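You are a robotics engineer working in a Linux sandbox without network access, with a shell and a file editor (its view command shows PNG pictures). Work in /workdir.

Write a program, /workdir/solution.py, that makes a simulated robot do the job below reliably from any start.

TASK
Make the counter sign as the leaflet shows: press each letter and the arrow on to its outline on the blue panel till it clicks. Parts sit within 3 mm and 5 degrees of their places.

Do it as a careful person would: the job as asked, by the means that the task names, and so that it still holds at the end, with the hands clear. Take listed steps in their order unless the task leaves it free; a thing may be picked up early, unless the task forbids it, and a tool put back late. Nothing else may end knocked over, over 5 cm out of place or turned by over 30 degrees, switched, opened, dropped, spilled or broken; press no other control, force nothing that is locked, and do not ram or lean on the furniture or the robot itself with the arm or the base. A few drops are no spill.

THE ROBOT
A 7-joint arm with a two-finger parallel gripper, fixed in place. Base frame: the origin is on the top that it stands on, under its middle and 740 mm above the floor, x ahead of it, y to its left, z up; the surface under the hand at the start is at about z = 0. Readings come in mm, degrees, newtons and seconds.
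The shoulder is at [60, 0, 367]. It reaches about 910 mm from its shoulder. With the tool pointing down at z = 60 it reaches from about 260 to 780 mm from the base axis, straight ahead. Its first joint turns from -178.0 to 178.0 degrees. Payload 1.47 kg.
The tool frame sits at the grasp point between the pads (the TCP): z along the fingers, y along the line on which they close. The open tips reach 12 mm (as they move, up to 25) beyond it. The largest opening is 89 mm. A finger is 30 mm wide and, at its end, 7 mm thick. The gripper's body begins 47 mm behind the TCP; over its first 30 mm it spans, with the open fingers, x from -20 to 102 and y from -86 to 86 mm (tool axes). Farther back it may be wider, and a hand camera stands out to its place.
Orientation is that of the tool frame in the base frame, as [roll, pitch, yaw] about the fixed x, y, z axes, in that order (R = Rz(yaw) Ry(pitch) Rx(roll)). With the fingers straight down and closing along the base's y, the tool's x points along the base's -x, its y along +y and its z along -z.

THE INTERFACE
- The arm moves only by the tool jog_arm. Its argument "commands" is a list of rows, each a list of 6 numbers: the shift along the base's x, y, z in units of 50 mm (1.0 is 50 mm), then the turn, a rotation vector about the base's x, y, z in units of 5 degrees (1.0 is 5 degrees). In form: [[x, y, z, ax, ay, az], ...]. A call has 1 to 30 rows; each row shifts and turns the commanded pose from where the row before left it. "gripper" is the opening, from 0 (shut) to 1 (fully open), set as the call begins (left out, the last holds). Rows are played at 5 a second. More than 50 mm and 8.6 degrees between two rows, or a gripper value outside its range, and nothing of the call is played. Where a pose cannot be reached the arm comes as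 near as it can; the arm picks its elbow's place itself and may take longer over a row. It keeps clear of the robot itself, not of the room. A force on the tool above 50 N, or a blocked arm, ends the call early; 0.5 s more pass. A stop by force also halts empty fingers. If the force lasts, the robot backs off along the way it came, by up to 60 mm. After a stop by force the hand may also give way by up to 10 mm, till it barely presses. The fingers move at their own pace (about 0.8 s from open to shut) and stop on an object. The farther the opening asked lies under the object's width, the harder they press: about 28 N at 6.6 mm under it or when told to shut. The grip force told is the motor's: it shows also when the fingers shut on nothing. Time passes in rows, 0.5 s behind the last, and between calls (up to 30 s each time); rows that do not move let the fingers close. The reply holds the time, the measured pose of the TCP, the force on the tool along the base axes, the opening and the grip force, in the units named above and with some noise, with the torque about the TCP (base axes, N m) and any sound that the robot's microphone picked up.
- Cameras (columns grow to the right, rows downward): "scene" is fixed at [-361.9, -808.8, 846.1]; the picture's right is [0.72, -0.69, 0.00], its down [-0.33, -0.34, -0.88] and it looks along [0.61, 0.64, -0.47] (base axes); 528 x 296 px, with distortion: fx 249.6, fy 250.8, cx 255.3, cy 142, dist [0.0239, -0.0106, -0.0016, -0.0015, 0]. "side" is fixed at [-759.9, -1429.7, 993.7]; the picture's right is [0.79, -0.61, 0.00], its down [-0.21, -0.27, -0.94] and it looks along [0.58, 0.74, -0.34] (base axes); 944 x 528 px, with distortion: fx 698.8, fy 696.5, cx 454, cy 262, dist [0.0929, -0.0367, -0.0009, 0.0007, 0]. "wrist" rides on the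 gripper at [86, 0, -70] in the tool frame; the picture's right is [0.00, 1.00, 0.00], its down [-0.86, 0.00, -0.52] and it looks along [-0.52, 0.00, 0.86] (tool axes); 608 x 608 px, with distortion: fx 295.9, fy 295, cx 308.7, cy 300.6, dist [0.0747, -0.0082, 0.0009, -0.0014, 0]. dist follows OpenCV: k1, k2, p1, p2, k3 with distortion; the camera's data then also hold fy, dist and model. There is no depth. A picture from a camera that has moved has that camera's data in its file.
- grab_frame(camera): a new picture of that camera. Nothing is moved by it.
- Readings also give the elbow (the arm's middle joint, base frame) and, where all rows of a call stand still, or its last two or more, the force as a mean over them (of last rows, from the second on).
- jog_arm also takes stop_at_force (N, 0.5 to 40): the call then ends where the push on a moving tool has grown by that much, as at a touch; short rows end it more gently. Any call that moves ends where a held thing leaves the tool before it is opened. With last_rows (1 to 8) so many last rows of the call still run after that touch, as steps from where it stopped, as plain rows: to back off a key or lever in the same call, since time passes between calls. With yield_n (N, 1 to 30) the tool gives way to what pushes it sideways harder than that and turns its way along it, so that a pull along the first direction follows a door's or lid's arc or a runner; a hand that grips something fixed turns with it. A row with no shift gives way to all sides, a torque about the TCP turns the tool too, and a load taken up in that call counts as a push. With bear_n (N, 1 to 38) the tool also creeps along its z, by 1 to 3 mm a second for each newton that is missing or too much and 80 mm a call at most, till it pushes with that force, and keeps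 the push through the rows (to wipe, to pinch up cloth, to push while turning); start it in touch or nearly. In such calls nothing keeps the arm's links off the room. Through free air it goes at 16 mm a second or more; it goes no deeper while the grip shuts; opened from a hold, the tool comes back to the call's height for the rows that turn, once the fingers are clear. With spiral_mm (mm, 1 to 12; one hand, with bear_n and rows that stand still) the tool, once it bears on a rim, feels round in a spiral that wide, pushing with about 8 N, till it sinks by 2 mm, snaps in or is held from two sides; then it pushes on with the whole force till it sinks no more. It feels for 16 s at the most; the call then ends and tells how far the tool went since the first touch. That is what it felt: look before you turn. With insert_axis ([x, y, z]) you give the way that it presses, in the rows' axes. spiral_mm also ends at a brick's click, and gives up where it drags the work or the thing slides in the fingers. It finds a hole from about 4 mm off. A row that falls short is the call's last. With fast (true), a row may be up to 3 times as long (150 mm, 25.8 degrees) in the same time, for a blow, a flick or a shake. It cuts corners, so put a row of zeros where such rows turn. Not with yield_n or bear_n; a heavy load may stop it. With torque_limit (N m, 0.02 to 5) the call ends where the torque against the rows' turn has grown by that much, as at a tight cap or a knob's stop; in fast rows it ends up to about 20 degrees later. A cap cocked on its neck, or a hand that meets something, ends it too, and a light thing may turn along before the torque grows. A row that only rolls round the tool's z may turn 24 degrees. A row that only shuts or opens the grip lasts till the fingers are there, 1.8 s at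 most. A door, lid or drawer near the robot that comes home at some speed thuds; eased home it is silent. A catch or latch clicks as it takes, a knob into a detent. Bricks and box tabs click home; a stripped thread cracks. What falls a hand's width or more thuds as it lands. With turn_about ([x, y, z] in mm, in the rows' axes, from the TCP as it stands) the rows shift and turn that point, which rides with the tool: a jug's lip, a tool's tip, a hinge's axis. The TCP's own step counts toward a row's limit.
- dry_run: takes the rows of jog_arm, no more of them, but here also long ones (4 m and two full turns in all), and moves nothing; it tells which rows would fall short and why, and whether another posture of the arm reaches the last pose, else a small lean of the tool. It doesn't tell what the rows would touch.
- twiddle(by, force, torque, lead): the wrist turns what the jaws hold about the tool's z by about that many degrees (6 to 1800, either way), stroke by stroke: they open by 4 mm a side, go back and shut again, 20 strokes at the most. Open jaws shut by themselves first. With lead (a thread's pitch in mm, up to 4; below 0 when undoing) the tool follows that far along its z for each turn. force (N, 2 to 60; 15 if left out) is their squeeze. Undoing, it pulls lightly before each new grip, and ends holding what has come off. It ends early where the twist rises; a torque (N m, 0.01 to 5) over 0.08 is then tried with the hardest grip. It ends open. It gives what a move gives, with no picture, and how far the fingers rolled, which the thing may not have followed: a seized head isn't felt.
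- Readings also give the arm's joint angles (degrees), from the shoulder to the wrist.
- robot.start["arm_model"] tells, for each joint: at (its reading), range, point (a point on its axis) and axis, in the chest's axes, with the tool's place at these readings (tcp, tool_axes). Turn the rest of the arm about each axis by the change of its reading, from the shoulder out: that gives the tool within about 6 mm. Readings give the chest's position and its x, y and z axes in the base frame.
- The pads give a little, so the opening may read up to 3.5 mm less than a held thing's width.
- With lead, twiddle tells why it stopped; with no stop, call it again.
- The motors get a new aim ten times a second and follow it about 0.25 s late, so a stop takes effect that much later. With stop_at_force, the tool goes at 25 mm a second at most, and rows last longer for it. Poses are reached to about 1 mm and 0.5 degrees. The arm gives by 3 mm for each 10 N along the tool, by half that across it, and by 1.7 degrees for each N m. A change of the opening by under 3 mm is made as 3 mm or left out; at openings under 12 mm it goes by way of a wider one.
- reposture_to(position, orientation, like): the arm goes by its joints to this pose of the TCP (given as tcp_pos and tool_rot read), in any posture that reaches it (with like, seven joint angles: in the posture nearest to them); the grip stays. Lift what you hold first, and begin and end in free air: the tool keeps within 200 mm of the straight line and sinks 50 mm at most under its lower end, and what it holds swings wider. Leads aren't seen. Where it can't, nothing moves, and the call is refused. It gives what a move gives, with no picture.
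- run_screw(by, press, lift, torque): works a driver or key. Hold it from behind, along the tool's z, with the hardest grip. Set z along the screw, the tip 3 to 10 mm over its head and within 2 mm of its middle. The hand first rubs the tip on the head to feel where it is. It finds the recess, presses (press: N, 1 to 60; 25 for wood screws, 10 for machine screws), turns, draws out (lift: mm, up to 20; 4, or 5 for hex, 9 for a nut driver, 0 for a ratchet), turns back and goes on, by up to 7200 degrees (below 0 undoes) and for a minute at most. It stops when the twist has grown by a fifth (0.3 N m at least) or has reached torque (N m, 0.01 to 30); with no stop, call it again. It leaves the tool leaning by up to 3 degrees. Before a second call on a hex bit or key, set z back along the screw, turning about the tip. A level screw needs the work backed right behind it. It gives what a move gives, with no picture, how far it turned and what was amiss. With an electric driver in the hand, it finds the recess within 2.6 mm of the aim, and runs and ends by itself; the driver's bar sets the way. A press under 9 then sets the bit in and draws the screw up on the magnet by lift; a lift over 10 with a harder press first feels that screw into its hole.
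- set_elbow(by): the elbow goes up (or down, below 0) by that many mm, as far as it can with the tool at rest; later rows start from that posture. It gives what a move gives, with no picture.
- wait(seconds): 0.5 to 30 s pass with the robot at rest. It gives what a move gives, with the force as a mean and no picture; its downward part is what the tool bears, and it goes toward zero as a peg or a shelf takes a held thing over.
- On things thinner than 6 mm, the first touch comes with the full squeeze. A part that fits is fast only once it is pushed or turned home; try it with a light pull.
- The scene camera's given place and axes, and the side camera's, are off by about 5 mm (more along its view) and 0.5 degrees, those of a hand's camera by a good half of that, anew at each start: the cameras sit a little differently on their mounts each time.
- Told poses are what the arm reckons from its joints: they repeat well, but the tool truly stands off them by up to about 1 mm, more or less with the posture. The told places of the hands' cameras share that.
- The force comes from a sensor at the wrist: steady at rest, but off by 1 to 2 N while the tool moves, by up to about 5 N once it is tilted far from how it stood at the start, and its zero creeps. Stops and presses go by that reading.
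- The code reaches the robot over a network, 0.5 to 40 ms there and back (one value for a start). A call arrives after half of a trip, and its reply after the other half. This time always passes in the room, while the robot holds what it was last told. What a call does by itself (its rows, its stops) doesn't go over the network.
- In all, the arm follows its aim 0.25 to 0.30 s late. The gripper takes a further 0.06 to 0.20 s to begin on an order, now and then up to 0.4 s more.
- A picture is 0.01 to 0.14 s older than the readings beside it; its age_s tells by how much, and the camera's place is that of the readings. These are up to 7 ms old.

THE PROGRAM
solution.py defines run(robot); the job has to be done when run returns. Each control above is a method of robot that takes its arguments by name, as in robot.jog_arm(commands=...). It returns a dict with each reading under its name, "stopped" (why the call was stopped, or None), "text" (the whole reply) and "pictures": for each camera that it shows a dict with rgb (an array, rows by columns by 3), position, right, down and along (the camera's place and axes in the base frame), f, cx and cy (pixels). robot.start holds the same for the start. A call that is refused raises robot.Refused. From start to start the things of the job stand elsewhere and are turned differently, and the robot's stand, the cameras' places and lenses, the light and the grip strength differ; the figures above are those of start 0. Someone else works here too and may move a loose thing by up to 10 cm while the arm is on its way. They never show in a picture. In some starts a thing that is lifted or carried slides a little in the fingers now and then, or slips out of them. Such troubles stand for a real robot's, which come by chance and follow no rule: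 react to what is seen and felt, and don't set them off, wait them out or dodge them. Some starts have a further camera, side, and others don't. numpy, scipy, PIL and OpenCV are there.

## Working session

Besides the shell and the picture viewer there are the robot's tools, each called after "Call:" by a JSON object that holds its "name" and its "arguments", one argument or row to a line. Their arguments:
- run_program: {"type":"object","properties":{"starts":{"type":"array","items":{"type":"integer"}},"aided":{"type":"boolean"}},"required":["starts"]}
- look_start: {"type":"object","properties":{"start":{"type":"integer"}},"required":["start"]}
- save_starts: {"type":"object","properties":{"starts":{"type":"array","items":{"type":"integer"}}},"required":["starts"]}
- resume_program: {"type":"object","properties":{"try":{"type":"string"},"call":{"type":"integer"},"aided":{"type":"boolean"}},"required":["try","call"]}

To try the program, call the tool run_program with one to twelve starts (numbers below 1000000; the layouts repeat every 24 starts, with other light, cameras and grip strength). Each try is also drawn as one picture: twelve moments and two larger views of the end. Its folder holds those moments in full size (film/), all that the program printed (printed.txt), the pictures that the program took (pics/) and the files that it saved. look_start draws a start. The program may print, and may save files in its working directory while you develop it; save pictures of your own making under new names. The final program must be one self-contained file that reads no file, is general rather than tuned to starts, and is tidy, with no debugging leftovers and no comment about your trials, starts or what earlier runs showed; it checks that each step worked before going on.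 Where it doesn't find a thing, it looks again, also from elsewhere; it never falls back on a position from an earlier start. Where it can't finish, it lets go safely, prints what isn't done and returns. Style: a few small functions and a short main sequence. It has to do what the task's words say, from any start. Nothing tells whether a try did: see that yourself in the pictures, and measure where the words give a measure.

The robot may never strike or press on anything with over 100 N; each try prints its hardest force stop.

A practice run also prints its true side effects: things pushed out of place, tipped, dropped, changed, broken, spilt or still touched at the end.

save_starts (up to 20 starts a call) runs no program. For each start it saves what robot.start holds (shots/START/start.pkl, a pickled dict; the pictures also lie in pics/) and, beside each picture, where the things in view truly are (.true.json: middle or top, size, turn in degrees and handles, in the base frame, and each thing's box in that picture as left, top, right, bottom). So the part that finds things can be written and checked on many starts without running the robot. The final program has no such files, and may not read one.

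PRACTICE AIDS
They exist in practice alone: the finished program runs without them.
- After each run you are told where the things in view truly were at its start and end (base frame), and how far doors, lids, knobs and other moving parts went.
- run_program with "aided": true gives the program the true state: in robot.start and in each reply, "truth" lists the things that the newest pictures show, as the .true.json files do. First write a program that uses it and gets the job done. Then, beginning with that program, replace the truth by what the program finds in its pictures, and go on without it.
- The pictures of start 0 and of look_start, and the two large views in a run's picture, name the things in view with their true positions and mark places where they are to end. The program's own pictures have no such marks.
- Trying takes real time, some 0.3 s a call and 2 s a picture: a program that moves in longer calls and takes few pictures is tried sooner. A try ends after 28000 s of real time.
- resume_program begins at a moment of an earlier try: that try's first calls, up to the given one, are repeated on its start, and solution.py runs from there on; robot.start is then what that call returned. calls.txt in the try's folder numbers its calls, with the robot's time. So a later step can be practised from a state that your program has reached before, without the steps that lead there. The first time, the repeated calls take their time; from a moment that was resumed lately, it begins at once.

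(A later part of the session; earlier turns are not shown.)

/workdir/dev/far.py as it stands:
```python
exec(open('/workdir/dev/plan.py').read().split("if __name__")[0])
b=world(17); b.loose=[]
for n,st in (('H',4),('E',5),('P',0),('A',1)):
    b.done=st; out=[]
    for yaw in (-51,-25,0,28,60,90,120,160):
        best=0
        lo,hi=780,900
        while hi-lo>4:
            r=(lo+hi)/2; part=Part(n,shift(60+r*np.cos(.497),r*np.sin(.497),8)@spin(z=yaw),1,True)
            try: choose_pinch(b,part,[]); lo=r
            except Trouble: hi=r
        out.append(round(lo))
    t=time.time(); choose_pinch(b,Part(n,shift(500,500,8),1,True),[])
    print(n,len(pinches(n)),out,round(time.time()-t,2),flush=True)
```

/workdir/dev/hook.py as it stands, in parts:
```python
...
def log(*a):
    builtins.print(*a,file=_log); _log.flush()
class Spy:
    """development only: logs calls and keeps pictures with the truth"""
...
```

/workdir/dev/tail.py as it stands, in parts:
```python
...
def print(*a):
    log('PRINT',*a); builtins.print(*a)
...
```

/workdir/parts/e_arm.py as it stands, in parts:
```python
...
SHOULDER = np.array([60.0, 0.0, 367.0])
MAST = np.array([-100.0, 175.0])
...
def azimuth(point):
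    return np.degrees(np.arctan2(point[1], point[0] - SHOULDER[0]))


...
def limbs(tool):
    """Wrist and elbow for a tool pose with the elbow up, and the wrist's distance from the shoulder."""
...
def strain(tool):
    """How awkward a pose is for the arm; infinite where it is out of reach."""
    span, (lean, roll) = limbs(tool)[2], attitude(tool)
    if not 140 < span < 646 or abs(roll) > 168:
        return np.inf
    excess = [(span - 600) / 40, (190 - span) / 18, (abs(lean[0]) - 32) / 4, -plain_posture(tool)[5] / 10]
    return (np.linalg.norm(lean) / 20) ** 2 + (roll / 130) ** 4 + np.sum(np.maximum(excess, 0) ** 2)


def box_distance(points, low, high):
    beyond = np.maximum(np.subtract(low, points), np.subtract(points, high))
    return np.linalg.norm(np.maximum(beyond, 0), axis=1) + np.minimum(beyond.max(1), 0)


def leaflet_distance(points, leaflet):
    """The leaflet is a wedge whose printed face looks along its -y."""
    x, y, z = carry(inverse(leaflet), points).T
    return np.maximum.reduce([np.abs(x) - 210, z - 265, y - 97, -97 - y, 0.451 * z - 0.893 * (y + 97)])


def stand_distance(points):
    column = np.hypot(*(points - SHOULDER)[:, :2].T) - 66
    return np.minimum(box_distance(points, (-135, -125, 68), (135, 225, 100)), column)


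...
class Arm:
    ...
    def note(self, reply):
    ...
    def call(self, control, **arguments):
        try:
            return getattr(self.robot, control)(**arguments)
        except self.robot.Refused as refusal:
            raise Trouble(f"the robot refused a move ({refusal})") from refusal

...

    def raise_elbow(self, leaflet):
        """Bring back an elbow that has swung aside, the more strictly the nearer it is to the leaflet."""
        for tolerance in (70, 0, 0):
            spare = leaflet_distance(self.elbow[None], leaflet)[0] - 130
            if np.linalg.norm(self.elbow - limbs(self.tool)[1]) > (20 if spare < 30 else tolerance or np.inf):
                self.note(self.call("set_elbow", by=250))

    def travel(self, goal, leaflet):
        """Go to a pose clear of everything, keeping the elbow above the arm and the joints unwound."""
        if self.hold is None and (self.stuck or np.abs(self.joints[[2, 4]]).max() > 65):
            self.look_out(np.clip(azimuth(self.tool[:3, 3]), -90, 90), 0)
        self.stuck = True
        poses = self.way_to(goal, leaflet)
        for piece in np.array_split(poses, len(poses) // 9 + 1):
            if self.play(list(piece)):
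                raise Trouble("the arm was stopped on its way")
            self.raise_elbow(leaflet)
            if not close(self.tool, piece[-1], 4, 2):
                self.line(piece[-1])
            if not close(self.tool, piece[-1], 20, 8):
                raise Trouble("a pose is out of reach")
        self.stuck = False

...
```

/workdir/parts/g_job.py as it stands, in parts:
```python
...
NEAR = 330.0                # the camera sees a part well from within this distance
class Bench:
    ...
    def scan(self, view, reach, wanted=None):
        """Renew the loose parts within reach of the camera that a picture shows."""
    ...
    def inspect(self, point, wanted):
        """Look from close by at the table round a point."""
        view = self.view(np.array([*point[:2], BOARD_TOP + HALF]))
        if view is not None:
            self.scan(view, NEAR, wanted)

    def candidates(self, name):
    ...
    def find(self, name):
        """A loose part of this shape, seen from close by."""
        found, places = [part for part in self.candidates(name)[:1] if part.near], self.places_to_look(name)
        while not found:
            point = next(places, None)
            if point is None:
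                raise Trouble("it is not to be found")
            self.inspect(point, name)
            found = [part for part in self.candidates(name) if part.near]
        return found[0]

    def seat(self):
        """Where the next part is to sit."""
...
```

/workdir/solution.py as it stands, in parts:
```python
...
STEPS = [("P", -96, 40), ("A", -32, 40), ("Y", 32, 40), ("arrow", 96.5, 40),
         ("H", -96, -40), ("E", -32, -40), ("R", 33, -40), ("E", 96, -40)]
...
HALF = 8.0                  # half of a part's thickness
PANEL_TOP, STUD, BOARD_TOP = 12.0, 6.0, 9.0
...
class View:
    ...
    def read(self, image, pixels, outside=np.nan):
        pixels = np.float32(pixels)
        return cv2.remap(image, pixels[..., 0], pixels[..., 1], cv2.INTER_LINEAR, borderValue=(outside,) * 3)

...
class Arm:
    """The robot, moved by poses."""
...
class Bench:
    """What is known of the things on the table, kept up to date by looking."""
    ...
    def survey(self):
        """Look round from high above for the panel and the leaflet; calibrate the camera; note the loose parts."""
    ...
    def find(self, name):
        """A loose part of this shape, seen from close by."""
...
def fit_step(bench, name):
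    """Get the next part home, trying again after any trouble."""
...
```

```bash
cd /workdir && cut -c1-260 runs/033*/log.txt | sed -n 14,110p | grep -v scan
```

```text
  [14] jog_ {'commands': 7} t=333.8 p=[475.3, 189.9, 329.3] r=[-176.6, -1.9, -33.8] F=[-0.1, -0.8, 0.4] M=[0.12, -0.02, 0.02] w=88.7/0.0 q=[-31, -9, 54, 123, 9, 59, 51] 
  [15] jog_ {'commands': 7} t=335.8 p=[395.0, 310.4, 191.1] r=[179.9, 0.4, -27.0] F=[-0.2, -0.5, 0.3] M=[0.07, -0.04, -0.01] w=88.7/0.1 q=[-15, 18, 59, 129, -22, 44, 86] 
  [16] set_ {'by': 250} t=336.8 p=[395.4, 309.9, 190.0] r=[-180.0, 0.3, -27.1] F=[-0.2, -0.4, 0.4] M=[0.07, -0.04, 0.01] w=88.7/0.0 q=[-8, 15, 51, 130, -17, 42, 82] out of reach, approached as far as the arm can: row 1
  [17] grab
panel [ 393.25  310.81   16.17    0.17    0.01 -178.75] 0.9112074398175248
  [18] dry every row is in reach
  [19] jog_ {'commands': 8} t=340.6 p=[396.7, 313.5, 191.1] r=[180.0, 0.1, 28.3] F=[-0.1, -0.5, 0.3] M=[0.07, -0.02, 0.0] w=88.7/0.1 q=[-15, 19, 59, 128, -23, 44, 32] 
  [20] set_ {'by': 250} t=341.6 p=[396.7, 313.2, 191.0] r=[-180.0, 0.1, 28.2] F=[-0.3, -0.7, 0.4] M=[0.11, -0.05, 0.0] w=88.7/0.0 q=[-7, 16, 51, 129, -18, 43, 28] out of reach, approached as far as the arm can: row 1
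  [21] grab
panel [ 393.42  312.43   16.63    0.22    0.23 -178.77] 0.9246065856146113
  [22] dry every row is in reach
  [23] jog_ {'commands': 7} t=344.4 p=[394.0, 313.6, 191.3] r=[180.0, 0.0, 74.0] F=[-0.2, -0.6, 0.5] M=[0.09, -0.04, 0.01] w=88.7/0.0 q=[-14, 18, 58, 129, -23, 44, -14] 
  [24] set_ {'by': 250} t=345.4 p=[394.3, 313.6, 191.4] r=[179.9, 0.0, 73.8] F=[-0.3, -0.6, 0.3] M=[0.09, -0.04, 0.01] w=88.7/0.1 q=[-2, 14, 46, 129, -15, 42, -20] out of reach, approached as far as the arm can: row 1
  [25] jog_ {'commands': 6} t=347.2 p=[392.5, 315.1, 190.9] r=[180.0, 0.0, 113.2] F=[-0.3, -0.6, 0.3] M=[0.09, -0.04, 0.0] w=88.7/0.0 q=[-8, 15, 52, 129, -18, 42, -56] 
  [26] grab
panel [ 391.13  313.61   16.6    -0.14    0.37 -178.77] 0.933692170546879
mount [-0.38 -1.55  4.61 -0.18  0.03  0.02] 1.152409733462287
  [27] dry every row is in reach
  [28] jog_ {'commands': 8} t=364.1 p=[458.1, 115.8, 319.7] r=[-177.0, 0.9, 80.3] F=[-0.2, -0.5, 0.6] M=[0.06, -0.04, 0.0] w=88.7/0.1 q=[-25, -10, 39, 126, 7, 65, -70] 
  [29] jog_ {'commands': 8} t=366.3 p=[368.8, -158.6, 320.4] r=[-172.8, 3.8, 28.0] F=[0.3, -0.6, 0.2] M=[0.06, 0.02, -0.01] w=88.7/0.1 q=[-47, -18, 18, 134, 6, 71, -61] 
  [30] jog_ {'commands': 8} t=368.5 p=[151.0, -263.0, 319.7] r=[-169.4, 8.2, -24.2] F=[-0.5, -0.4, 0.0] M=[0.06, -0.07, -0.01] w=88.7/0.1 q=[-70, -26, -2, 141, 0, 78, -46] 
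  [31] jog_ {'commands': 8} t=370.6 p=[-25.7, -191.6, 319.4] r=[-167.9, 13.2, -76.3] F=[-0.2, -0.5, -0.1] M=[0.06, -0.03, 0.01] w=88.7/0.1 q=[-98, -38, -15, 149, -6, 86, -29] 
  [32] jog_ {'commands': 7} t=372.6 p=[-73.3, -69.7, 320.6] r=[-166.4, 18.5, -121.5] F=[-0.3, -0.6, 0.2] M=[0.07, -0.04, 0.04] w=88.7/0.0 q=[-123, -51, -25, 153, -11, 97, -11] 
  [33] set_ {'by': 250} t=373.7 p=[-73.2, -70.2, 320.6] r=[-166.4, 18.6, -121.3] F=[-0.3, -0.5, 0.2] M=[0.05, -0.03, 0.03] w=88.7/0.1 q=[-140, -47, -12, 154, -4, 95, -22] out of reach, approached as far as the arm can: row 1
  [34] jog_ {'commands': 7} t=375.7 p=[-55.9, -11.9, 217.7] r=[-167.1, 21.4, -147.7] F=[-0.2, -0.6, 0.5] M=[0.07, 0.0, 0.04] w=88.7/0.0 q=[-156, -48, -22, 171, -12, 81, -13] 
  [35] set_ {'by': 250} t=376.6 p=[-56.0, -11.9, 217.7] r=[-167.2, 21.3, -147.7] F=[-0.3, -0.5, 0.4] M=[0.06, -0.01, 0.04] w=88.7/0.1 q=[-162, -47, -16, 171, -8, 80, -18] out of reach, approached as far as the arm can: row 1
  [36] grab
  [37] dry every row is in reach
  [38] jog_ {'commands': 8} t=379.0 p=[-56.3, 12.4, 217.1] r=[166.8, 21.4, 147.4] F=[-0.4, -0.5, 0.4] M=[0.07, -0.02, 0.05] w=88.7/0.0 q=[-157, -50, -29, 170, -18, 83, 45] 
  [39] set_ {'by': 250} t=380.1 p=[-56.2, 12.5, 217.1] r=[166.8, 21.5, 147.6] F=[-0.3, -0.6, 0.5] M=[0.06, -0.01, 0.04] w=88.7/0.0 q=[-170, -46, -14, 171, -10, 80, 36] out of reach, approached as far as the arm can: row 1
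  [40] grab
  [41] dry would fall short: row 2, 3, 4, 5, 6, 7, 8, 9, 10, 11, 12, 13, 14, 15, 16, 17, 18, 19, 20, 21, 22, 23, 24, 25 (row 2: the arm would meet the robot's body; short by 6.0 mm and 2.0 degrees; another postu
  [42] dry would fall short: row 2, 3, 4, 5, 6, 7, 8, 9, 10, 11, 12, 13, 14, 15, 16, 17, 18, 19, 20, 21, 22, 23, 24, 25 (row 2: the arm would meet the robot's body; short by 6.0 mm and 2.0 degrees; another postu
  [43] dry would fall short: row 2, 3, 4, 5, 6, 7, 8, 9, 10, 11, 12, 13, 14, 15, 16, 17, 18, 19, 20, 21, 22, 23, 24, 25 (row 2: the arm would meet the robot's body; short by 6.0 mm and 2.0 degrees; another postu
  [44] dry would fall short: row 2, 3, 4, 5, 6, 7, 8, 9, 10, 11, 12, 13, 14, 15, 16, 17, 18, 19, 20, 21, 22, 23, 24, 25 (row 2: the arm would meet the robot's body; short by 6.0 mm and 2.0 degrees; another postu
  [45] dry would fall short: row 3, 4, 5, 6, 7, 8, 9, 10, 11, 12, 13, 14, 15, 16, 17, 18, 19, 20, 21, 22, 23, 24, 25, 26, 28 (row 3: the arm would meet the robot's body; short by 8.0 mm and 2.0 degrees; another 
  [46] jog_ {'commands': 9} t=381.5 p=[-74.8, 36.2, 214.8] r=[167.7, 20.2, 138.8] F=[-0.1, -0.6, 0.6] M=[0.09, 0.01, 0.04] w=88.7/0.0 q=[-172, -42, -23, 168, -14, 77, 40] out of reach, approached as far as the arm can: row 2 (row 2: the arm would meet the robo
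  [47] set_ {'by': 250} t=382.4 p=[-74.6, 35.8, 214.8] r=[167.7, 20.1, 138.9] F=[-0.2, -0.6, 0.6] M=[0.1, 0.01, 0.04] w=88.7/0.1 q=[-172, -43, -22, 168, -14, 77, 40] out of reach, approached as far as the arm can: row 1
  [48] jog_ {'commands': 8} t=383.1 p=[-74.7, 35.9, 214.8] r=[167.7, 20.1, 138.9] F=[-0.2, -0.7, 0.5] M=[0.1, 0.0, 0.05] w=88.7/0.0 q=[-172, -43, -22, 168, -14, 77, 40] out of reach, approached as far as the arm can: row 1 (row 1: the arm would meet the robot'
PRINT H: a pose is out of reach
  [49] jog_ {'commands': 1} t=383.9 p=[-74.7, 35.9, 214.8] r=[167.6, 20.1, 138.9] F=[-0.2, -0.5, 0.6] M=[0.08, 0.01, 0.04] w=88.7/0.0 q=[-172, -43, -22, 168, -14, 77, 40] mean force: [-0.15, -0.62, 0.47]
  [50] jog_ {'commands': 5} t=385.5 p=[-75.2, 36.1, 379.8] r=[167.7, 19.9, 139.0] F=[-0.5, -0.4, 0.5] M=[0.05, -0.04, 0.04] w=88.7/0.0 q=[-171, -50, -14, 145, -7, 107, 40] 
  [51] reposture_to REFUSED it found no way there; nothing moved
PRINT H: the robot refused a move (it found no way there; nothing moved)
  [52] jog_ {'commands': 1} t=386.3 p=[-75.2, 36.2, 379.5] r=[167.6, 20.1, 138.9] F=[-0.4, -0.5, 0.4] M=[0.06, -0.04, 0.03] w=88.7/0.0 q=[-171, -50, -14, 145, -7, 107, 40] mean force: [-0.42, -0.5, 0.4]
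  [53] reposture_to REFUSED it found no way there; nothing moved
PRINT H: the robot refused a move (it found no way there; nothing moved)
  [54] jog_ {'commands': 1} t=387.1 p=[-75.2, 36.2, 379.5] r=[167.6, 20.1, 138.9] F=[-0.3, -0.6, 0.3] M=[0.07, -0.03, 0.04] w=88.7/0.1 q=[-171, -50, -14, 145, -7, 107, 40] mean force: [-0.42, -0.51, 0.41]
  [55] reposture_to REFUSED it found no way there; nothing moved
PRINT H: the robot refused a move (it found no way there; nothing moved)
  [56] jog_ {'commands': 1} t=388.0 p=[-75.2, 36.2, 379.5] r=[167.6, 20.1, 138.9] F=[-0.5, -0.4, 0.4] M=[0.05, -0.05, 0.03] w=88.7/0.0 q=[-171, -50, -14, 145, -7, 107, 40] mean force: [-0.43, -0.51, 0.4]
  [57] repo {} t=394.8 p=[59.8, 460.3, 380.4] r=[-179.9, -0.1, 89.9] F=[-0.1, -0.7, 0.2] M=[0.1, -0.02, 0.0] w=88.7/0.1 q=[82, -4, 8, 112, 0, 71, 0] 
  [58] dry would fall short: row 11, 12, 13, 14, 15, 16, 17, 18, 19, 20 (row 11: the arm would meet the robot's body; short by 17.0 mm and 3.0 degrees; another posture of the arm reaches the last pose)
  [59] dry would fall short: row 23, 24, 25, 26, 27, 28, 29, 30 (row 23: the arm would meet the robot's body; short by 10.0 mm and 2.0 degrees; another posture of the arm reaches the last pose)
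  [60] dry would fall short: row 11, 12, 13, 14, 15, 16, 17, 18, 19, 20 (row 11: the arm would meet the robot's body; short by 17.0 mm and 3.0 degrees; another posture of the arm reaches the last pose)
  [61] dry would fall short: row 23, 24, 25, 26, 27, 28, 29, 30 (row 23: the arm would meet the robot's body; short by 10.0 mm and 2.0 degrees; another posture of the arm reaches the last pose)
  [62] dry would fall short: row 11, 12, 13, 14, 15, 16, 17, 18, 19, 20 (row 11: the arm would meet the robot's body; short by 17.0 mm and 3.0 degrees; another posture of the arm reaches the last pose)
  [63] jog_ {'commands': 8} t=397.2 p=[36.9, 365.9, 347.0] r=[-179.4, 4.7, 98.7] F=[-0.2, -0.5, 0.5] M=[0.08, -0.02, 0.0] w=88.7/0.0 q=[89, -17, 4, 130, 1, 72, -6] 
  [64] jog_ {'commands': 8} t=399.3 p=[13.4, 271.3, 314.8] r=[-177.0, 9.8, 109.3] F=[0.1, -0.4, 0.6] M=[0.06, 0.02, 0.0] w=88.7/0.1 q=[92, -30, 6, 145, 4, 75, -14] 
  [65] jog_ {'commands': 8} t=400.9 p=[-0.1, 216.1, 296.7] r=[-175.9, 12.0, 118.6] F=[0.2, -0.5, 0.4] M=[0.09, 0.03, 0.0] w=88.7/0.0 q=[97, -38, 6, 153, 5, 78, -18] out of reach, approached as far as the arm can: row 5 (row 5: the arm would meet the robot's bo
  [66] jog_ {'commands': 3} t=401.7 p=[-0.2, 216.1, 296.8] r=[-175.9, 12.0, 118.5] F=[0.1, -0.5, 0.4] M=[0.08, 0.02, 0.0] w=88.7/0.1 q=[97, -38, 6, 153, 5, 78, -18] out of reach, approached as far as the arm can: row 1 (row 1: the arm would meet the robot's bo
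PRINT H: a pose is out of reach
  [67] jog_ {'commands': 3} t=402.9 p=[0.2, 216.2, 379.6] r=[-175.9, 11.9, 118.5] F=[0.0, -0.7, 0.3] M=[0.11, 0.01, 0.0] w=88.7/0.1 q=[97, -40, 5, 141, 4, 92, -17] 
  [68] repo {} t=404.5 p=[60.0, 460.4, 379.8] r=[-179.9, 0.1, 89.9] F=[0.0, -0.6, 0.1] M=[0.1, 0.0, 0.0] w=88.7/0.0 q=[87, -3, 3, 112, 0, 72, 0] 
  [69] dry would fall short: row 18, 19, 20, 21, 22, 23, 24, 25, 26, 27, 28, 29, 30 (row 18: the arm would meet the robot's body; short by 16.0 mm and 7.0 degrees; another posture of the arm reaches the last pos
  [70] dry would fall short: row 28 (row 28: the arm would meet the robot's body; short by 18.0 mm and 4.0 degrees; another posture of the arm reaches the last pose)
  [71] dry would fall short: row 18, 19, 20, 21, 22, 23, 24, 25, 26, 27, 28, 29, 30 (row 18: the arm would meet the robot's body; short by 16.0 mm and 7.0 degrees; another posture of the arm reaches the last pos
  [72] dry would fall short: row 28 (row 28: the arm would meet the robot's body; short by 18.0 mm and 4.0 degrees; another posture of the arm reaches the last pose)
  [73] dry would fall short: row 18, 19, 20, 21, 22, 23, 24, 25, 26, 27, 28, 29, 30 (row 18: the arm would meet the robot's body; short by 16.0 mm and 7.0 degrees; another posture of the arm reaches the last pos
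  [74] jog_ {'commands': 9} t=407.1 p=[39.8, 387.6, 354.2] r=[-177.6, 5.2, 111.2] F=[-0.1, -0.5, 0.2] M=[0.06, -0.01, 0.0] w=88.7/0.1 q=[88, -12, 4, 124, 2, 74, -19] 
  [75] jog_ {'commands': 9} t=409.6 p=[21.1, 317.1, 327.2] r=[-171.4, 7.9, 134.3] F=[0.0, -0.5, 0.2] M=[0.08, 0.0, 0.0] w=88.7/0.0 q=[93, -20, 2, 135, 2, 76, -39] 
  [76] jog_ {'commands': 9} t=412.0 p=[1.1, 244.4, 302.7] r=[-165.1, 7.9, 159.5] F=[0.1, -0.3, 0.4] M=[0.06, 0.01, 0.0] w=88.7/0.1 q=[99, -28, 3, 145, 3, 79, -58] 
  [77] jog_ {'commands': 9} t=414.2 p=[-14.5, 188.7, 281.9] r=[-158.8, 4.6, -178.0] F=[0.0, -0.3, 0.7] M=[0.09, 0.02, 0.01] w=88.7/0.1 q=[107, -32, 2, 152, 3, 82, -74] out of reach, approached as far as the arm can: row 8 (row 8: the arm would meet the robot's
  [78] jog_ {'commands': 2} t=414.9 p=[-14.3, 188.6, 281.9] r=[-158.7, 4.6, -178.1] F=[0.3, -0.4, 0.6] M=[0.09, 0.05, -0.01] w=88.7/0.2 q=[107, -32, 2, 152, 3, 82, -74] out of reach, approached as far as the arm can: row 1 (row 1: the arm would meet the robot'
  [79] jog_arm REFUSED row 1 steps farther than a row can; nothing moved
PRINT H: the robot refused a move (row 1 steps farther than a row can; nothing moved)
  [80] jog_ {'commands': 1} t=415.7 p=[-14.3, 188.6, 281.9] r=[-158.7, 4.6, -178.1] F=[0.0, -0.5, 0.6] M=[0.11, 0.01, 0.01] w=88.7/0.1 q=[107, -32, 2, 152, 3, 82, -74] mean force: [0.19, -0.57, 0.65]
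  [81] jog_ {'commands': 3} t=416.9 p=[-14.0, 188.3, 380.2] r=[-158.9, 4.6, -178.2] F=[0.1, -0.5, 0.5] M=[0.1, 0.03, 0.01] w=88.7/0.0 q=[106, -36, 3, 138, 3, 99, -74] 
  [82] repo {} t=419.1 p=[60.3, 460.8, 379.8] r=[-180.0, 0.1, 90.0] F=[-0.1, -0.6, -0.1] M=[0.09, -0.03, 0.0] w=88.7/0.1 q=[90, -3, 0, 112, 0, 72, 0] 
  [83] dry would fall short: row 13, 14, 15, 16, 17, 18, 19, 20 (row 13: the arm would meet the robot's body; short by 25.0 mm and 3.0 degrees; another posture of the arm reaches the last pose)
  [84] dry would fall short: row 10, 11, 12, 13, 14, 15, 16, 17, 18, 19, 20 (row 10: the arm would meet the robot's body; short by 10.0 mm and 1.0 degrees; another posture of the arm reaches the last pose)
  [85] dry would fall short: row 13, 14, 15, 16, 17, 18, 19, 20 (row 13: the arm would meet the robot's body; short by 25.0 mm and 3.0 degrees; another posture of the arm reaches the last pose)
  [86] dry would fall short: row 10, 11, 12, 13, 14, 15, 16, 17, 18, 19, 20 (row 10: the arm would meet the robot's body; short by 10.0 mm and 1.0 degrees; another posture of the arm reaches the last pose)
  [87] dry would fall short: row 13, 14, 15, 16, 17, 18, 19, 20 (row 13: the arm would meet the robot's body; short by 25.0 mm and 3.0 degrees; another posture of the arm reaches the last pose)
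  [88] jog_ {'commands': 7} t=421.2 p=[14.9, 305.0, 319.5] r=[169.6, 8.4, 54.8] F=[0.0, -0.4, 0.4] M=[0.07, 0.01, 0.0] w=88.7/0.1 q=[91, -20, 8, 136, 1, 77, 42] 
  [89] jog_ {'commands': 7} t=423.7 p=[-17.8, 195.1, 276.8] r=[157.5, 3.4, 38.0] F=[0.1, -0.4, 0.6] M=[0.09, 0.04, 0.01] w=88.7/0.2 q=[132, -30, -16, 151, -8, 82, 84] out of reach, approached as far as the arm can: row 6 (row 6: the arm would meet the robot's 
  [90] jog_ {'commands': 3} t=424.5 p=[-17.9, 194.4, 276.9] r=[157.5, 3.4, 38.0] F=[0.0, -0.4, 0.7] M=[0.09, 0.03, 0.01] w=88.7/0.0 q=[132, -30, -16, 151, -8, 82, 84] out of reach, approached as far as the arm can: row 1 (row 1: the arm would meet the robot's 
PRINT H: a pose is out of reach
  [91] jog_ {'commands': 1} t=425.2 p=[-17.9, 194.4, 276.9] r=[157.5, 3.4, 38.0] F=[0.1, -0.3, 0.7] M=[0.08, 0.04, 0.01] w=88.7/0.0 q=[132, -30, -16, 151, -8, 82, 84] mean force: [0.12, -0.4, 0.58]
  [92] jog_ {'commands': 3} t=426.4 p=[-18.2, 194.6, 379.6] r=[157.6, 3.4, 38.0] F=[0.1, -0.7, 0.4] M=[0.12, 0.03, 0.02] w=88.7/0.1 q=[132, -34, -14, 137, -7, 100, 84] 
```

```bash
cd /workdir && grep scan runs/033*/log.txt | head -12; python3 - <<'E'
import re,glob,numpy as np
rows=[]
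for f in sorted(glob.glob('runs/02*/log.txt')):
    last=None
    for l in open(f):
        m=re.search(r' p=\[([-\d.]+), ([-\d.]+), ([-\d.]+)\]',l)
        if m: last=tuple(map(float,m.groups()))
        elif 'grab' in l and last: rows.append((np.hypot(last[0]-60,last[1]),np.degrees(np.arctan2(last[1],last[0]-60)),last[2],f))
print(len(rows))
print(*sorted(rows)[:12],sep='\n'); print(*sorted(rows,key=lambda r:-r[1])[:6],sep='\n'); print(*sorted(rows,key=lambda r:r[1])[:6],sep='\n')
E
grep -c "meet the robot" runs/02*/log.txt | grep -v ":0"
```

```text
  scan R [  92.78  291.12   17.09   -0.12   -0.14 -137.49] 0 0.85 False 0
  scan Y [306.04 376.57  17.12   0.03  -0.02   1.93] 0 0.4 False 0
  scan P [466.99 386.22  16.85 -22.35   5.54 -89.33] 21 0.43 False 0
  scan E [171.06 410.16  17.02  10.84  16.07 165.27] 13 0.87 False 0
  scan A [  66.76  707.91   17.17   16.1    22.85 -106.14] 24 0.32 False 0
  scan Y [477.52 406.2   16.99 -18.88   6.1  -86.59] 18 0.15 False 1
  scan E [680.35 269.48  16.49   0.14  -0.05 -79.53] 0 0.93 False 0
1536
(np.float64(153.23214414736879), np.float64(4.304068035587144), 96.8, 'runs/021_start88/log.txt')
(np.float64(153.52602385263546), np.float64(3.7346353295426358), 95.8, 'runs/029_start1240/log.txt')
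(np.float64(154.46957629255024), np.float64(36.23190290488804), 94.2, 'runs/021_start93/log.txt')
(np.float64(154.78094197930184), np.float64(37.06979165932385), 94.0, 'runs/029_start1245/log.txt')
(np.float64(162.67160170109594), np.float64(-7.168703553178932), 96.3, 'runs/029_start1228/log.txt')
(np.float64(162.71339834199273), np.float64(-7.557412635407726), 95.7, 'runs/020_start76/log.txt')
(np.float64(165.07046980002207), np.float64(-2.6041382974437894), 89.9, 'runs/029_start1232/log.txt')
(np.float64(166.0944309722635), np.float64(-1.9321369389493728), 90.9, 'runs/021_start93/log.txt')
(np.float64(166.26364605649667), np.float64(-1.5853990193837735), 92.0, 'runs/029_start1245/log.txt')
(np.float64(168.2723982119468), np.float64(32.57565120795254), 94.2, 'runs/029_start1236/log.txt')
(np.float64(168.80906373770338), np.float64(32.41912889807842), 94.8, 'runs/020_start84/log.txt')
(np.float64(179.69488028321788), np.float64(27.90555915175096), 94.1, 'runs/021_start107/log.txt')
(np.float64(378.1367477513922), np.float64(94.03379862670208), 172.2, 'runs/021_start89/log.txt')
(np.float64(380.8695971064112), np.float64(93.64295952668733), 91.7, 'runs/021_start89/log.txt')
(np.float64(444.87846655013544), np.float64(91.62296768042552), 173.0, 'runs/023_start94/log.txt')
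(np.float64(425.24093170813177), np.float64(90.79497508483387), 84.4, 'runs/023_start94/log.txt')
(np.float64(295.60436397319984), np.float64(83.4928530032993), 92.0, 'runs/021_start89/log.txt')
(np.float64(425.9174685311698), np.float64(77.80095273076316), 91.6, 'runs/021_start94/log.txt')
(np.float64(738.1280715431435), np.float64(-75.34059160026116), 91.8, 'runs/020_start79/log.txt')
(np.float64(733.8518719741744), np.float64(-75.22901702270026), 92.5, 'runs/023_start55/log.txt')
(np.float64(700.3922115500715), np.float64(-75.1502607378808), 167.8, 'runs/020_start79/log.txt')
(np.float64(752.1368558979143), np.float64(-75.11569015546878), 90.5, 'runs/029_start1247/log.txt')
(np.float64(702.0598977295313), np.float64(-75.05123464299896), 168.2, 'runs/023_start55/log.txt')
(np.float64(661.5953823901735), np.float64(-74.94920167868614), 88.3, 'runs/020_start77/log.txt')
```

View /workdir/start0/pics/000_side.png

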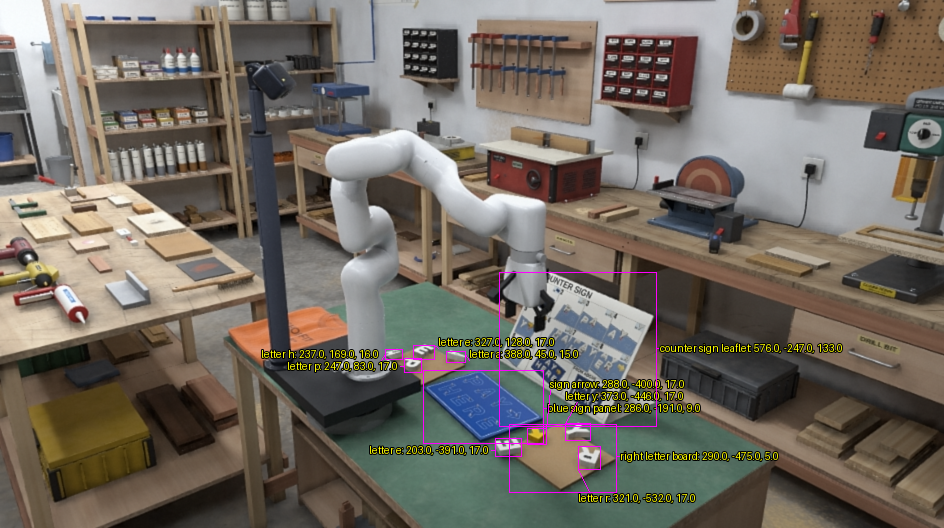

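```bash
cd /workdir && python3 - <<'E'
def sub(p,old,new):
    s=open(p).read(); assert s.count(old)==1,(p,old); open(p,'w').write(s.replace(old,new))
p='parts/e_arm.py'
s=open(p).read()
a=s.index("    def raise_elbow"); b=s.index("    def travel")
open(p,'w').write(s[:a]+'''    def raise_elbow(self, leaflet):
        """Bring back an elbow that has swung aside, more strictly when it is near the leaflet."""
        near = leaflet_distance(self.elbow[None], leaflet)[0] < 160
        for tolerance in (20, 20, 20) if near else (70,):
            if np.linalg.norm(self.elbow - limbs(self.tool)[1]) > tolerance:
                self.note(self.call("set_elbow", by=250))

'''+s[b:])
sub(p,"if not 140 < span < 646 or abs(roll) > 168:","if not 140 < span < 646 or abs(roll) > 168 or abs(azimuth(tool[:3, 3])) > 120:")
sub(p,'''    column = np.hypot(*(points - SHOULDER)[:, :2].T) - 66
    return np.minimum(box_distance(points, (-135, -125, 68), (135, 225, 100)), column)
''','''    column, mast = np.hypot(*(points - SHOULDER)[:, :2].T) - 66, np.hypot(*(points[:, :2] - MAST).T) - 60
    return np.minimum.reduce([box_distance(points, (-135, -125, 68), (135, 225, 100)), column, mast])
''')
p='parts/g_job.py'
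sub(p,'''        """Look from close by at the table round a point."""
        view = self.view(np.array([*point[:2], BOARD_TOP + HALF]))
        if view is not None:
            self.scan(view, NEAR, wanted)
''','''        """Look from close by at the table round a point, unless the robot stands there."""
        if np.linalg.norm((point - SHOULDER)[:2]) > 130:
            view = self.view(np.array([*point[:2], BOARD_TOP + HALF]))
            if view is not None:
                self.scan(view, NEAR, wanted)
''')
sub(p,'''            self.inspect(point, name)
            found =''','''            try:
                self.inspect(point, name)
            except Trouble as trouble:
                print(f"{name}: {trouble}; looking elsewhere")
            found =''')
E
(cat parts/*.py dev/hook.py; sed -n '1399,$p' runs/032*/solution.py) > solution.py; python3 -c "import ast;ast.parse(open('solution.py').read())"; python3 dev/plan.py $(seq 0 23) > /tmp/p3.txt 2>&1; diff /tmp/p2.txt /tmp/p3.txt | head -30; wc -l /tmp/p2.txt /tmp/p3.txt
```

```text
1,24c1,24
< 0 P:12(-12) 1/1/0 | A~:0 1/0/0 | Y:0 0/0/0 | a:0 0/0/0 | H~:12(-4) 1/0/3 | E:0 0/1/1 | R:0 0/0/0 | E:0 1/0/0
< 1 P:0 0/0/0 | A:0 0/0/0 | Y:24(-13) 4/1/0 | a:0 1/0/0 | H:0 0/0/0 | E:0 1/0/0 | R:32(17) 4/4/0 | E:0 0/1/0
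< 2 P:0 0/0/0 | A:0 0/0/0 | Y:24(18) 2/1/0 | a:0 0/0/0 | H:12 2/0/0 | E:12(-12) 1/1/0 | R:32(32) 4/3/0 | E:0 1/0/0
< 3 P:0 1/0/0 | A:0 0/0/0 | Y:0 0/0/0 | a:0 0/0/0 | H~:52(-47) 4/21/0 | E:22(-17) 2/2/0 | R:12(9) 0/0/0 | E:0 0/0/0
< 4 P:0 0/0/0 | A:0 0/1/0 | Y:0 1/0/0 | a~:12(3) 1/3/0 | H:12(-2) 2/0/0 | E:12(-11) 1/1/0 | R:22(-9) 4/3/0 | E:0 0/0/0
< 5 P:0 0/0/0 | A:0 0/1/0 | Y:0 0/0/0 | a:0 0/0/0 | H:0 0/0/0 | E:0 0/0/0 | R:0 0/0/0 | E~:0 1/0/0
< 6 P:0 0/0/0 | A:0 0/1/0 | Y:0 0/0/0 | a~:12(-1) 1/0/0 | H~:12(9) 0/1/3 | E:0 0/2/0 | R~:0 1/0/0 | E:0 1/0/0
< 7 P:0 0/0/0 | A:0 1/0/0 | Y:0 0/1/0 | a:0 0/0/0 | H:22(-15) 1/1/0 | E:12(10) 1/0/0 | R:12(10) 0/1/0 | E:0 0/0/0
< 8 P:0 0/0/0 | A:0 0/0/0 | Y:12(4) 0/0/0 | a:0 0/0/0 | H~:62(-56) 6/inf/0 | E:12(-5) 1/0/0 | R:12(-10) 0/0/0 | E:0 0/0/0
< 9 P:0 0/0/0 | A:0 0/0/0 | Y:0 0/0/0 | a:0 0/0/0 | H:22(-13) 2/1/0 | E:22(19) 2/1/0 | R:0 0/0/0 | E:0 0/1/0
< 10 P:0 0/0/0 | A~:0 1/0/0 | Y:0 0/0/0 | a~:0 1/0/0 | H:0 0/0/0 | E:0 0/0/0 | R:12(9) 1/0/1 | E:12(8) 1/1/4
< 11 P:0 0/0/0 | A:0 1/0/0 | Y:12(7) 0/0/0 | a:0 1/0/0 | H~:12(-7) 1/0/0 | E:12(-8) 0/0/0 | R:12(-8) 4/0/0 | E:0 0/1/0
< 12 P:0 0/0/0 | A:0 0/0/0 | Y~:52(-52) 4/32/0 | a:0 0/0/0 | H:22(11) 2/3/0 | E:0 0/0/0 | R:24(22) 2/2/0 | E:0 1/0/0
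< 13 P:0 0/0/0 | A:0 0/0/0 | Y:12(11) 0/0/0 | a~:0 1/0/0 | H:0 0/0/0 | E~:12(10) 0/0/0 | R:12(11) 0/0/0 | E:0 0/0/0
< 14 P:0 1/0/0 | A:0 0/1/0 | Y:12(-8) 1/0/0 | a:0 0/1/0 | H:32(-23) 4/4/0 | E:12(-8) 2/2/0 | R:12(-7) 1/0/0 | E:0 0/0/0
< 15 P:0 0/0/0 | A:0 2/0/0 | Y:0 0/0/0 | a:12(-11) 1/1/0 | H:0 0/0/0 | E~:12(-12) 0/0/0 | R:12(-11) 1/0/0 | E:0 0/0/0
< 16 P:12(-7) 0/0/0 | A:0 0/0/0 | Y~:0 4/0/0 | a:12(-11) 0/0/0 | H:22(11) 2/3/0 | E:22(-19) 2/2/0 | R:32(30) 4/3/0 | E:0 1/0/0
< 17 P:0 0/0/0 | A:0 0/2/0 | Y:0 0/0/0 | a:0 0/0/0 | H~:32(25) 3/3/0 | E:0 0/0/0 | R:12(9) 1/0/0 | E~:12(7) 0/0/0
< 18 P:0 0/0/0 | A:0 0/0/0 | Y:12(7) 1/0/0 | a:0 0/0/0 | H:0 0/0/0 | E:0 0/0/0 | R:0 0/2/0 | E:0 0/0/0
< 19 P:32(28) 3/6/0 | A:0 0/0/0 | Y:0 0/2/0 | a:0 0/0/0 | H:12(-7) 1/0/0 | E:0 1/0/0 | R:0 1/1/0 | E~:12(-9) 0/0/0
< 20 P:0 0/1/0 | A:0 0/0/0 | Y:12(-12) 1/1/0 | a:0 0/1/0 | H:22(-11) 2/1/0 | E~:32(-27) 1/3/0 | R:12(-9) 0/0/0 | E:0 0/1/0
< 21 P:0 0/0/0 | A:0 0/2/0 | Y:22(20) 4/2/0 | a:12(9) 0/3/0 | H:22(18) 2/1/0 | E~:32(-19) 1/10/0 | R:24(-18) 4/1/0 | E:12(8) 1/2/0
< 22 P:0 0/0/0 | A:0 0/0/0 | Y:0 0/0/0 | a~:0 1/0/0 | H:0 0/0/0 | E:0 1/0/0 | R:0 0/0/0 | E:12(-8) 1/0/0
< 23 P~:12(10) 1/1/0 | A:0 0/0/0 | Y~:24(-24) 1/2/0 | a:0 0/0/0 | H:42(-36) 5/6/0 | E:22(-19) 2/2/0 | R:0 0/0/0 | E:0 0/1/0
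---
> 0 P:12(-12) 1/1/0 | A~:0(-0) 1/0/0 | Y:0(-0) 0/0/0 | a:0(-0) 0/0/0 | H~:12(-4) 1/0/3 | E:0(-0) 0/1/1 | R:0(-0) 0/0/0 | E:0(-0) 1/0/0
> 1 P:0(-0) 0/0/0 | A:0(-0) 0/0/0 | Y:24(-13) 4/1/0 | a:0(-0) 1/0/0 | H:0(-0) 0/0/0 | E:0(-0) 1/0/0 | R:32(17) 4/4/0 | E:0(0) 0/1/0
> 2 P:0(-0) 0/0/0 | A:0(-0) 0/0/0 | Y:24(18) 2/1/0 | a:0(-0) 0/0/0 | H:12(-0) 2/0/0 | E:12(-12) 1/1/0 | R:32(32) 4/3/0 | E:0(-0) 1/0/0
> 3 P:0(-0) 1/0/0 | A:0(-0) 0/0/0 | Y:0(-0) 0/0/0 | a:0(-0) 0/0/0 | H~:52(-47) 4/21/0 | E:22(-17) 2/2/0 | R:12(9) 0/0/0 | E:0(-0) 0/0/0
  24 /tmp/p2.txt
  24 /tmp/p3.txt
  48 total
```

Call:
{"name": "resume_program", "arguments": {
  "try": "030_start2417",
  "call": 248
}}

```text
start 2417: the program ran to its end; ended at 451 s after 96 calls; force stops 0; side effects: none; picture: runs/034_start2417/film.png
truly, at the start (base frame, mm): blue sign panel middle [391.0, 311.0, 9.0], turned -179.0 degrees; letter p middle [625.0, 389.0, 17.0], turned -110.0 degrees; letter a middle [597.0, 259.0, 17.0], turned 29.0 degrees; letter y middle [169.0, 266.0, 17.0], turned -174.0 degrees; sign arrow middle [35.0, 379.0, 17.0], turned 138.0 degrees; letter h middle [733.0, 399.0, 16.0], turned -64.0 degrees; letter e middle [679.0, 269.0, 17.0], turned -79.0 degrees; letter r middle [92.0, 290.0, 17.0], turned -137.0 degrees; letter e middle [171.0, 409.0, 15.0], turned 168.0 degrees; right letter board middle [125.0, 310.0, 5.0], turned -180.0 degrees; counter sign leaflet middle [449.0, 60.0, 133.0], turned -174.0 degrees
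truly, at the end (base frame, mm): blue sign panel middle [391.0, 311.0, 9.0], turned -179.0 degrees; letter p middle [488.0, 273.0, 20.0], turned -179.0 degrees; letter a middle [424.0, 272.0, 20.0], turned -179.0 degrees; letter y middle [360.0, 271.0, 20.0], turned -179.0 degrees; sign arrow middle [295.0, 269.0, 20.0], turned -179.0 degrees; letter h middle [486.0, 353.0, 20.0], turned 1.0 degrees; letter e middle [679.0, 269.0, 17.0], turned -79.0 degrees; letter r middle [92.0, 290.0, 17.0], turned -137.0 degrees; letter e middle [171.0, 409.0, 15.0], turned 168.0 degrees; left letter board middle [679.0, 307.0, 5.0], turned 175.0 degrees; counter sign leaflet middle [448.0, 56.0, 133.0], turned -174.0 degrees; right letter board middle [125.0, 310.0, 5.0], turned -180.0 degrees
H: it cannot be seated as held
H done
```

```bash
cd /workdir && diff <(sed 's/(-\?0)//g' /tmp/p2.txt) <(sed 's/(-\?0)//g' /tmp/p3.txt); grep -E "leant|blocked|PRINT|set_ " runs/034*/log.txt | cut -c1-250; python3 dev/far.py 2>&1 | tail -8
(cat parts/*.py dev/hook.py; cat <<'E'
def print(*a):
    log('PRINT',*a); builtins.print(*a)
def run(robot):
    bench = Bench(Arm(Spy(robot)))
    try:
        bench.survey()
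        for name, _, _ in STEPS[:3]:
            bench.loose = []; bench.source = SHOULDER
            fit_step(bench, name)
            bench.done += 1
        print("three done")
        try: bench.find("none")
        except Trouble as trouble: print("whole search:", trouble, sorted(p.name for p in bench.loose if p.near))
    except Trouble as trouble:
        print("Stopped", trouble)
E
) > solution.py; sed -i 's/bench.find("none")/bench.find("P")/' solution.py; python3 -c "import ast;ast.parse(open('solution.py').read())"
```

```text
  [16] set_ {'by': 250} t=337.8 p=[395.2, 311.3, 191.0] r=[-179.9, 0.2, -26.7] F=[-0.3, -0.6, 0.4] M=[0.08, -0.05, 0.0] w=88.7/0.0 q=[-6, 15, 50, 130, -16, 42, 82] out of reach, approached as far as the arm can: row 1
  [20] set_ {'by': 250} t=342.0 p=[396.2, 311.9, 190.3] r=[-180.0, -0.1, 28.2] F=[-0.1, -0.5, 0.3] M=[0.07, -0.02, 0.0] w=88.7/0.0 q=[-7, 15, 51, 129, -18, 42, 28] out of reach, approached as far as the arm can: row 1
  [24] set_ {'by': 250} t=346.7 p=[393.5, 314.2, 191.0] r=[180.0, -0.2, 73.7] F=[-0.4, -0.5, 0.3] M=[0.07, -0.06, 0.0] w=88.7/0.1 q=[-2, 14, 46, 130, -15, 42, -20] out of reach, approached as far as the arm can: row 1
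  [29] set_ {'by': 250} t=368.1 p=[576.4, 345.1, 174.0] r=[169.1, -6.1, 94.5] F=[-0.3, -0.6, 0.3] M=[0.07, -0.04, 0.01] w=88.7/0.0 q=[11, 35, 25, 103, -24, 35, -44] out of reach, approached as far as the arm can: row 1
  [34] set_ {'by': 250} t=375.2 p=[799.3, 392.6, 84.8] r=[-179.9, -52.0, 39.2] F=[-1.1, -0.3, 0.1] M=[0.0, -0.1, -0.05] w=88.7/0.0 q=[17, 82, 23, 53, 5, -3, -35] out of reach, approached as far as the arm can: row 1
  [35] set_ {'by': 250} t=376.1 p=[799.4, 392.3, 84.8] r=[-180.0, -52.0, 39.2] F=[-1.1, -0.5, 0.1] M=[0.01, -0.1, -0.03] w=88.7/0.0 q=[17, 82, 23, 53, 6, -3, -35] out of reach, approached as far as the arm can: row 1
  [36] set_ {'by': 250} t=377.0 p=[799.4, 392.3, 84.7] r=[-180.0, -52.0, 39.2] F=[-1.0, -0.5, 0.1] M=[0.02, -0.09, -0.02] w=88.7/0.0 q=[17, 82, 23, 53, 6, -3, -35] out of reach, approached as far as the arm can: row 1
  [42] jog_ {'commands': 8, 'stop_at_force': 5} t=382.9 p=[798.1, 394.1, 30.0] r=[177.6, -52.2, 41.2] F=[-1.2, -0.3, -0.1] M=[0.02, -0.12, -0.05] w=55.7/0.1 q=[20, 95, 24, 37, 4, -1, -36] the forearm leant on something, up to 4 N
PRINT H: it cannot be seated as held
  [49] set_ {'by': 250} t=393.6 p=[424.2, 454.1, 120.4] r=[-178.4, -20.5, 132.9] F=[-0.3, -0.3, -0.3] M=[0.04, -0.05, -0.03] w=42.0/27.4 q=[29, 40, 19, 100, 13, 43, -99] out of reach, approached as far as the arm can: row 1
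PRINT H done
H 276 [870, 832, 859, 866, 855, 859, 874, 836] 0.72
E 336 [870, 840, 855, 866, 844, 859, 874, 855] 0.67
P 419 [874, 844, 859, 866, 851, 848, 859, 859] 0.87
A 180 [870, 859, 836, 844, 855, 832, 829, 848] 0.39
```

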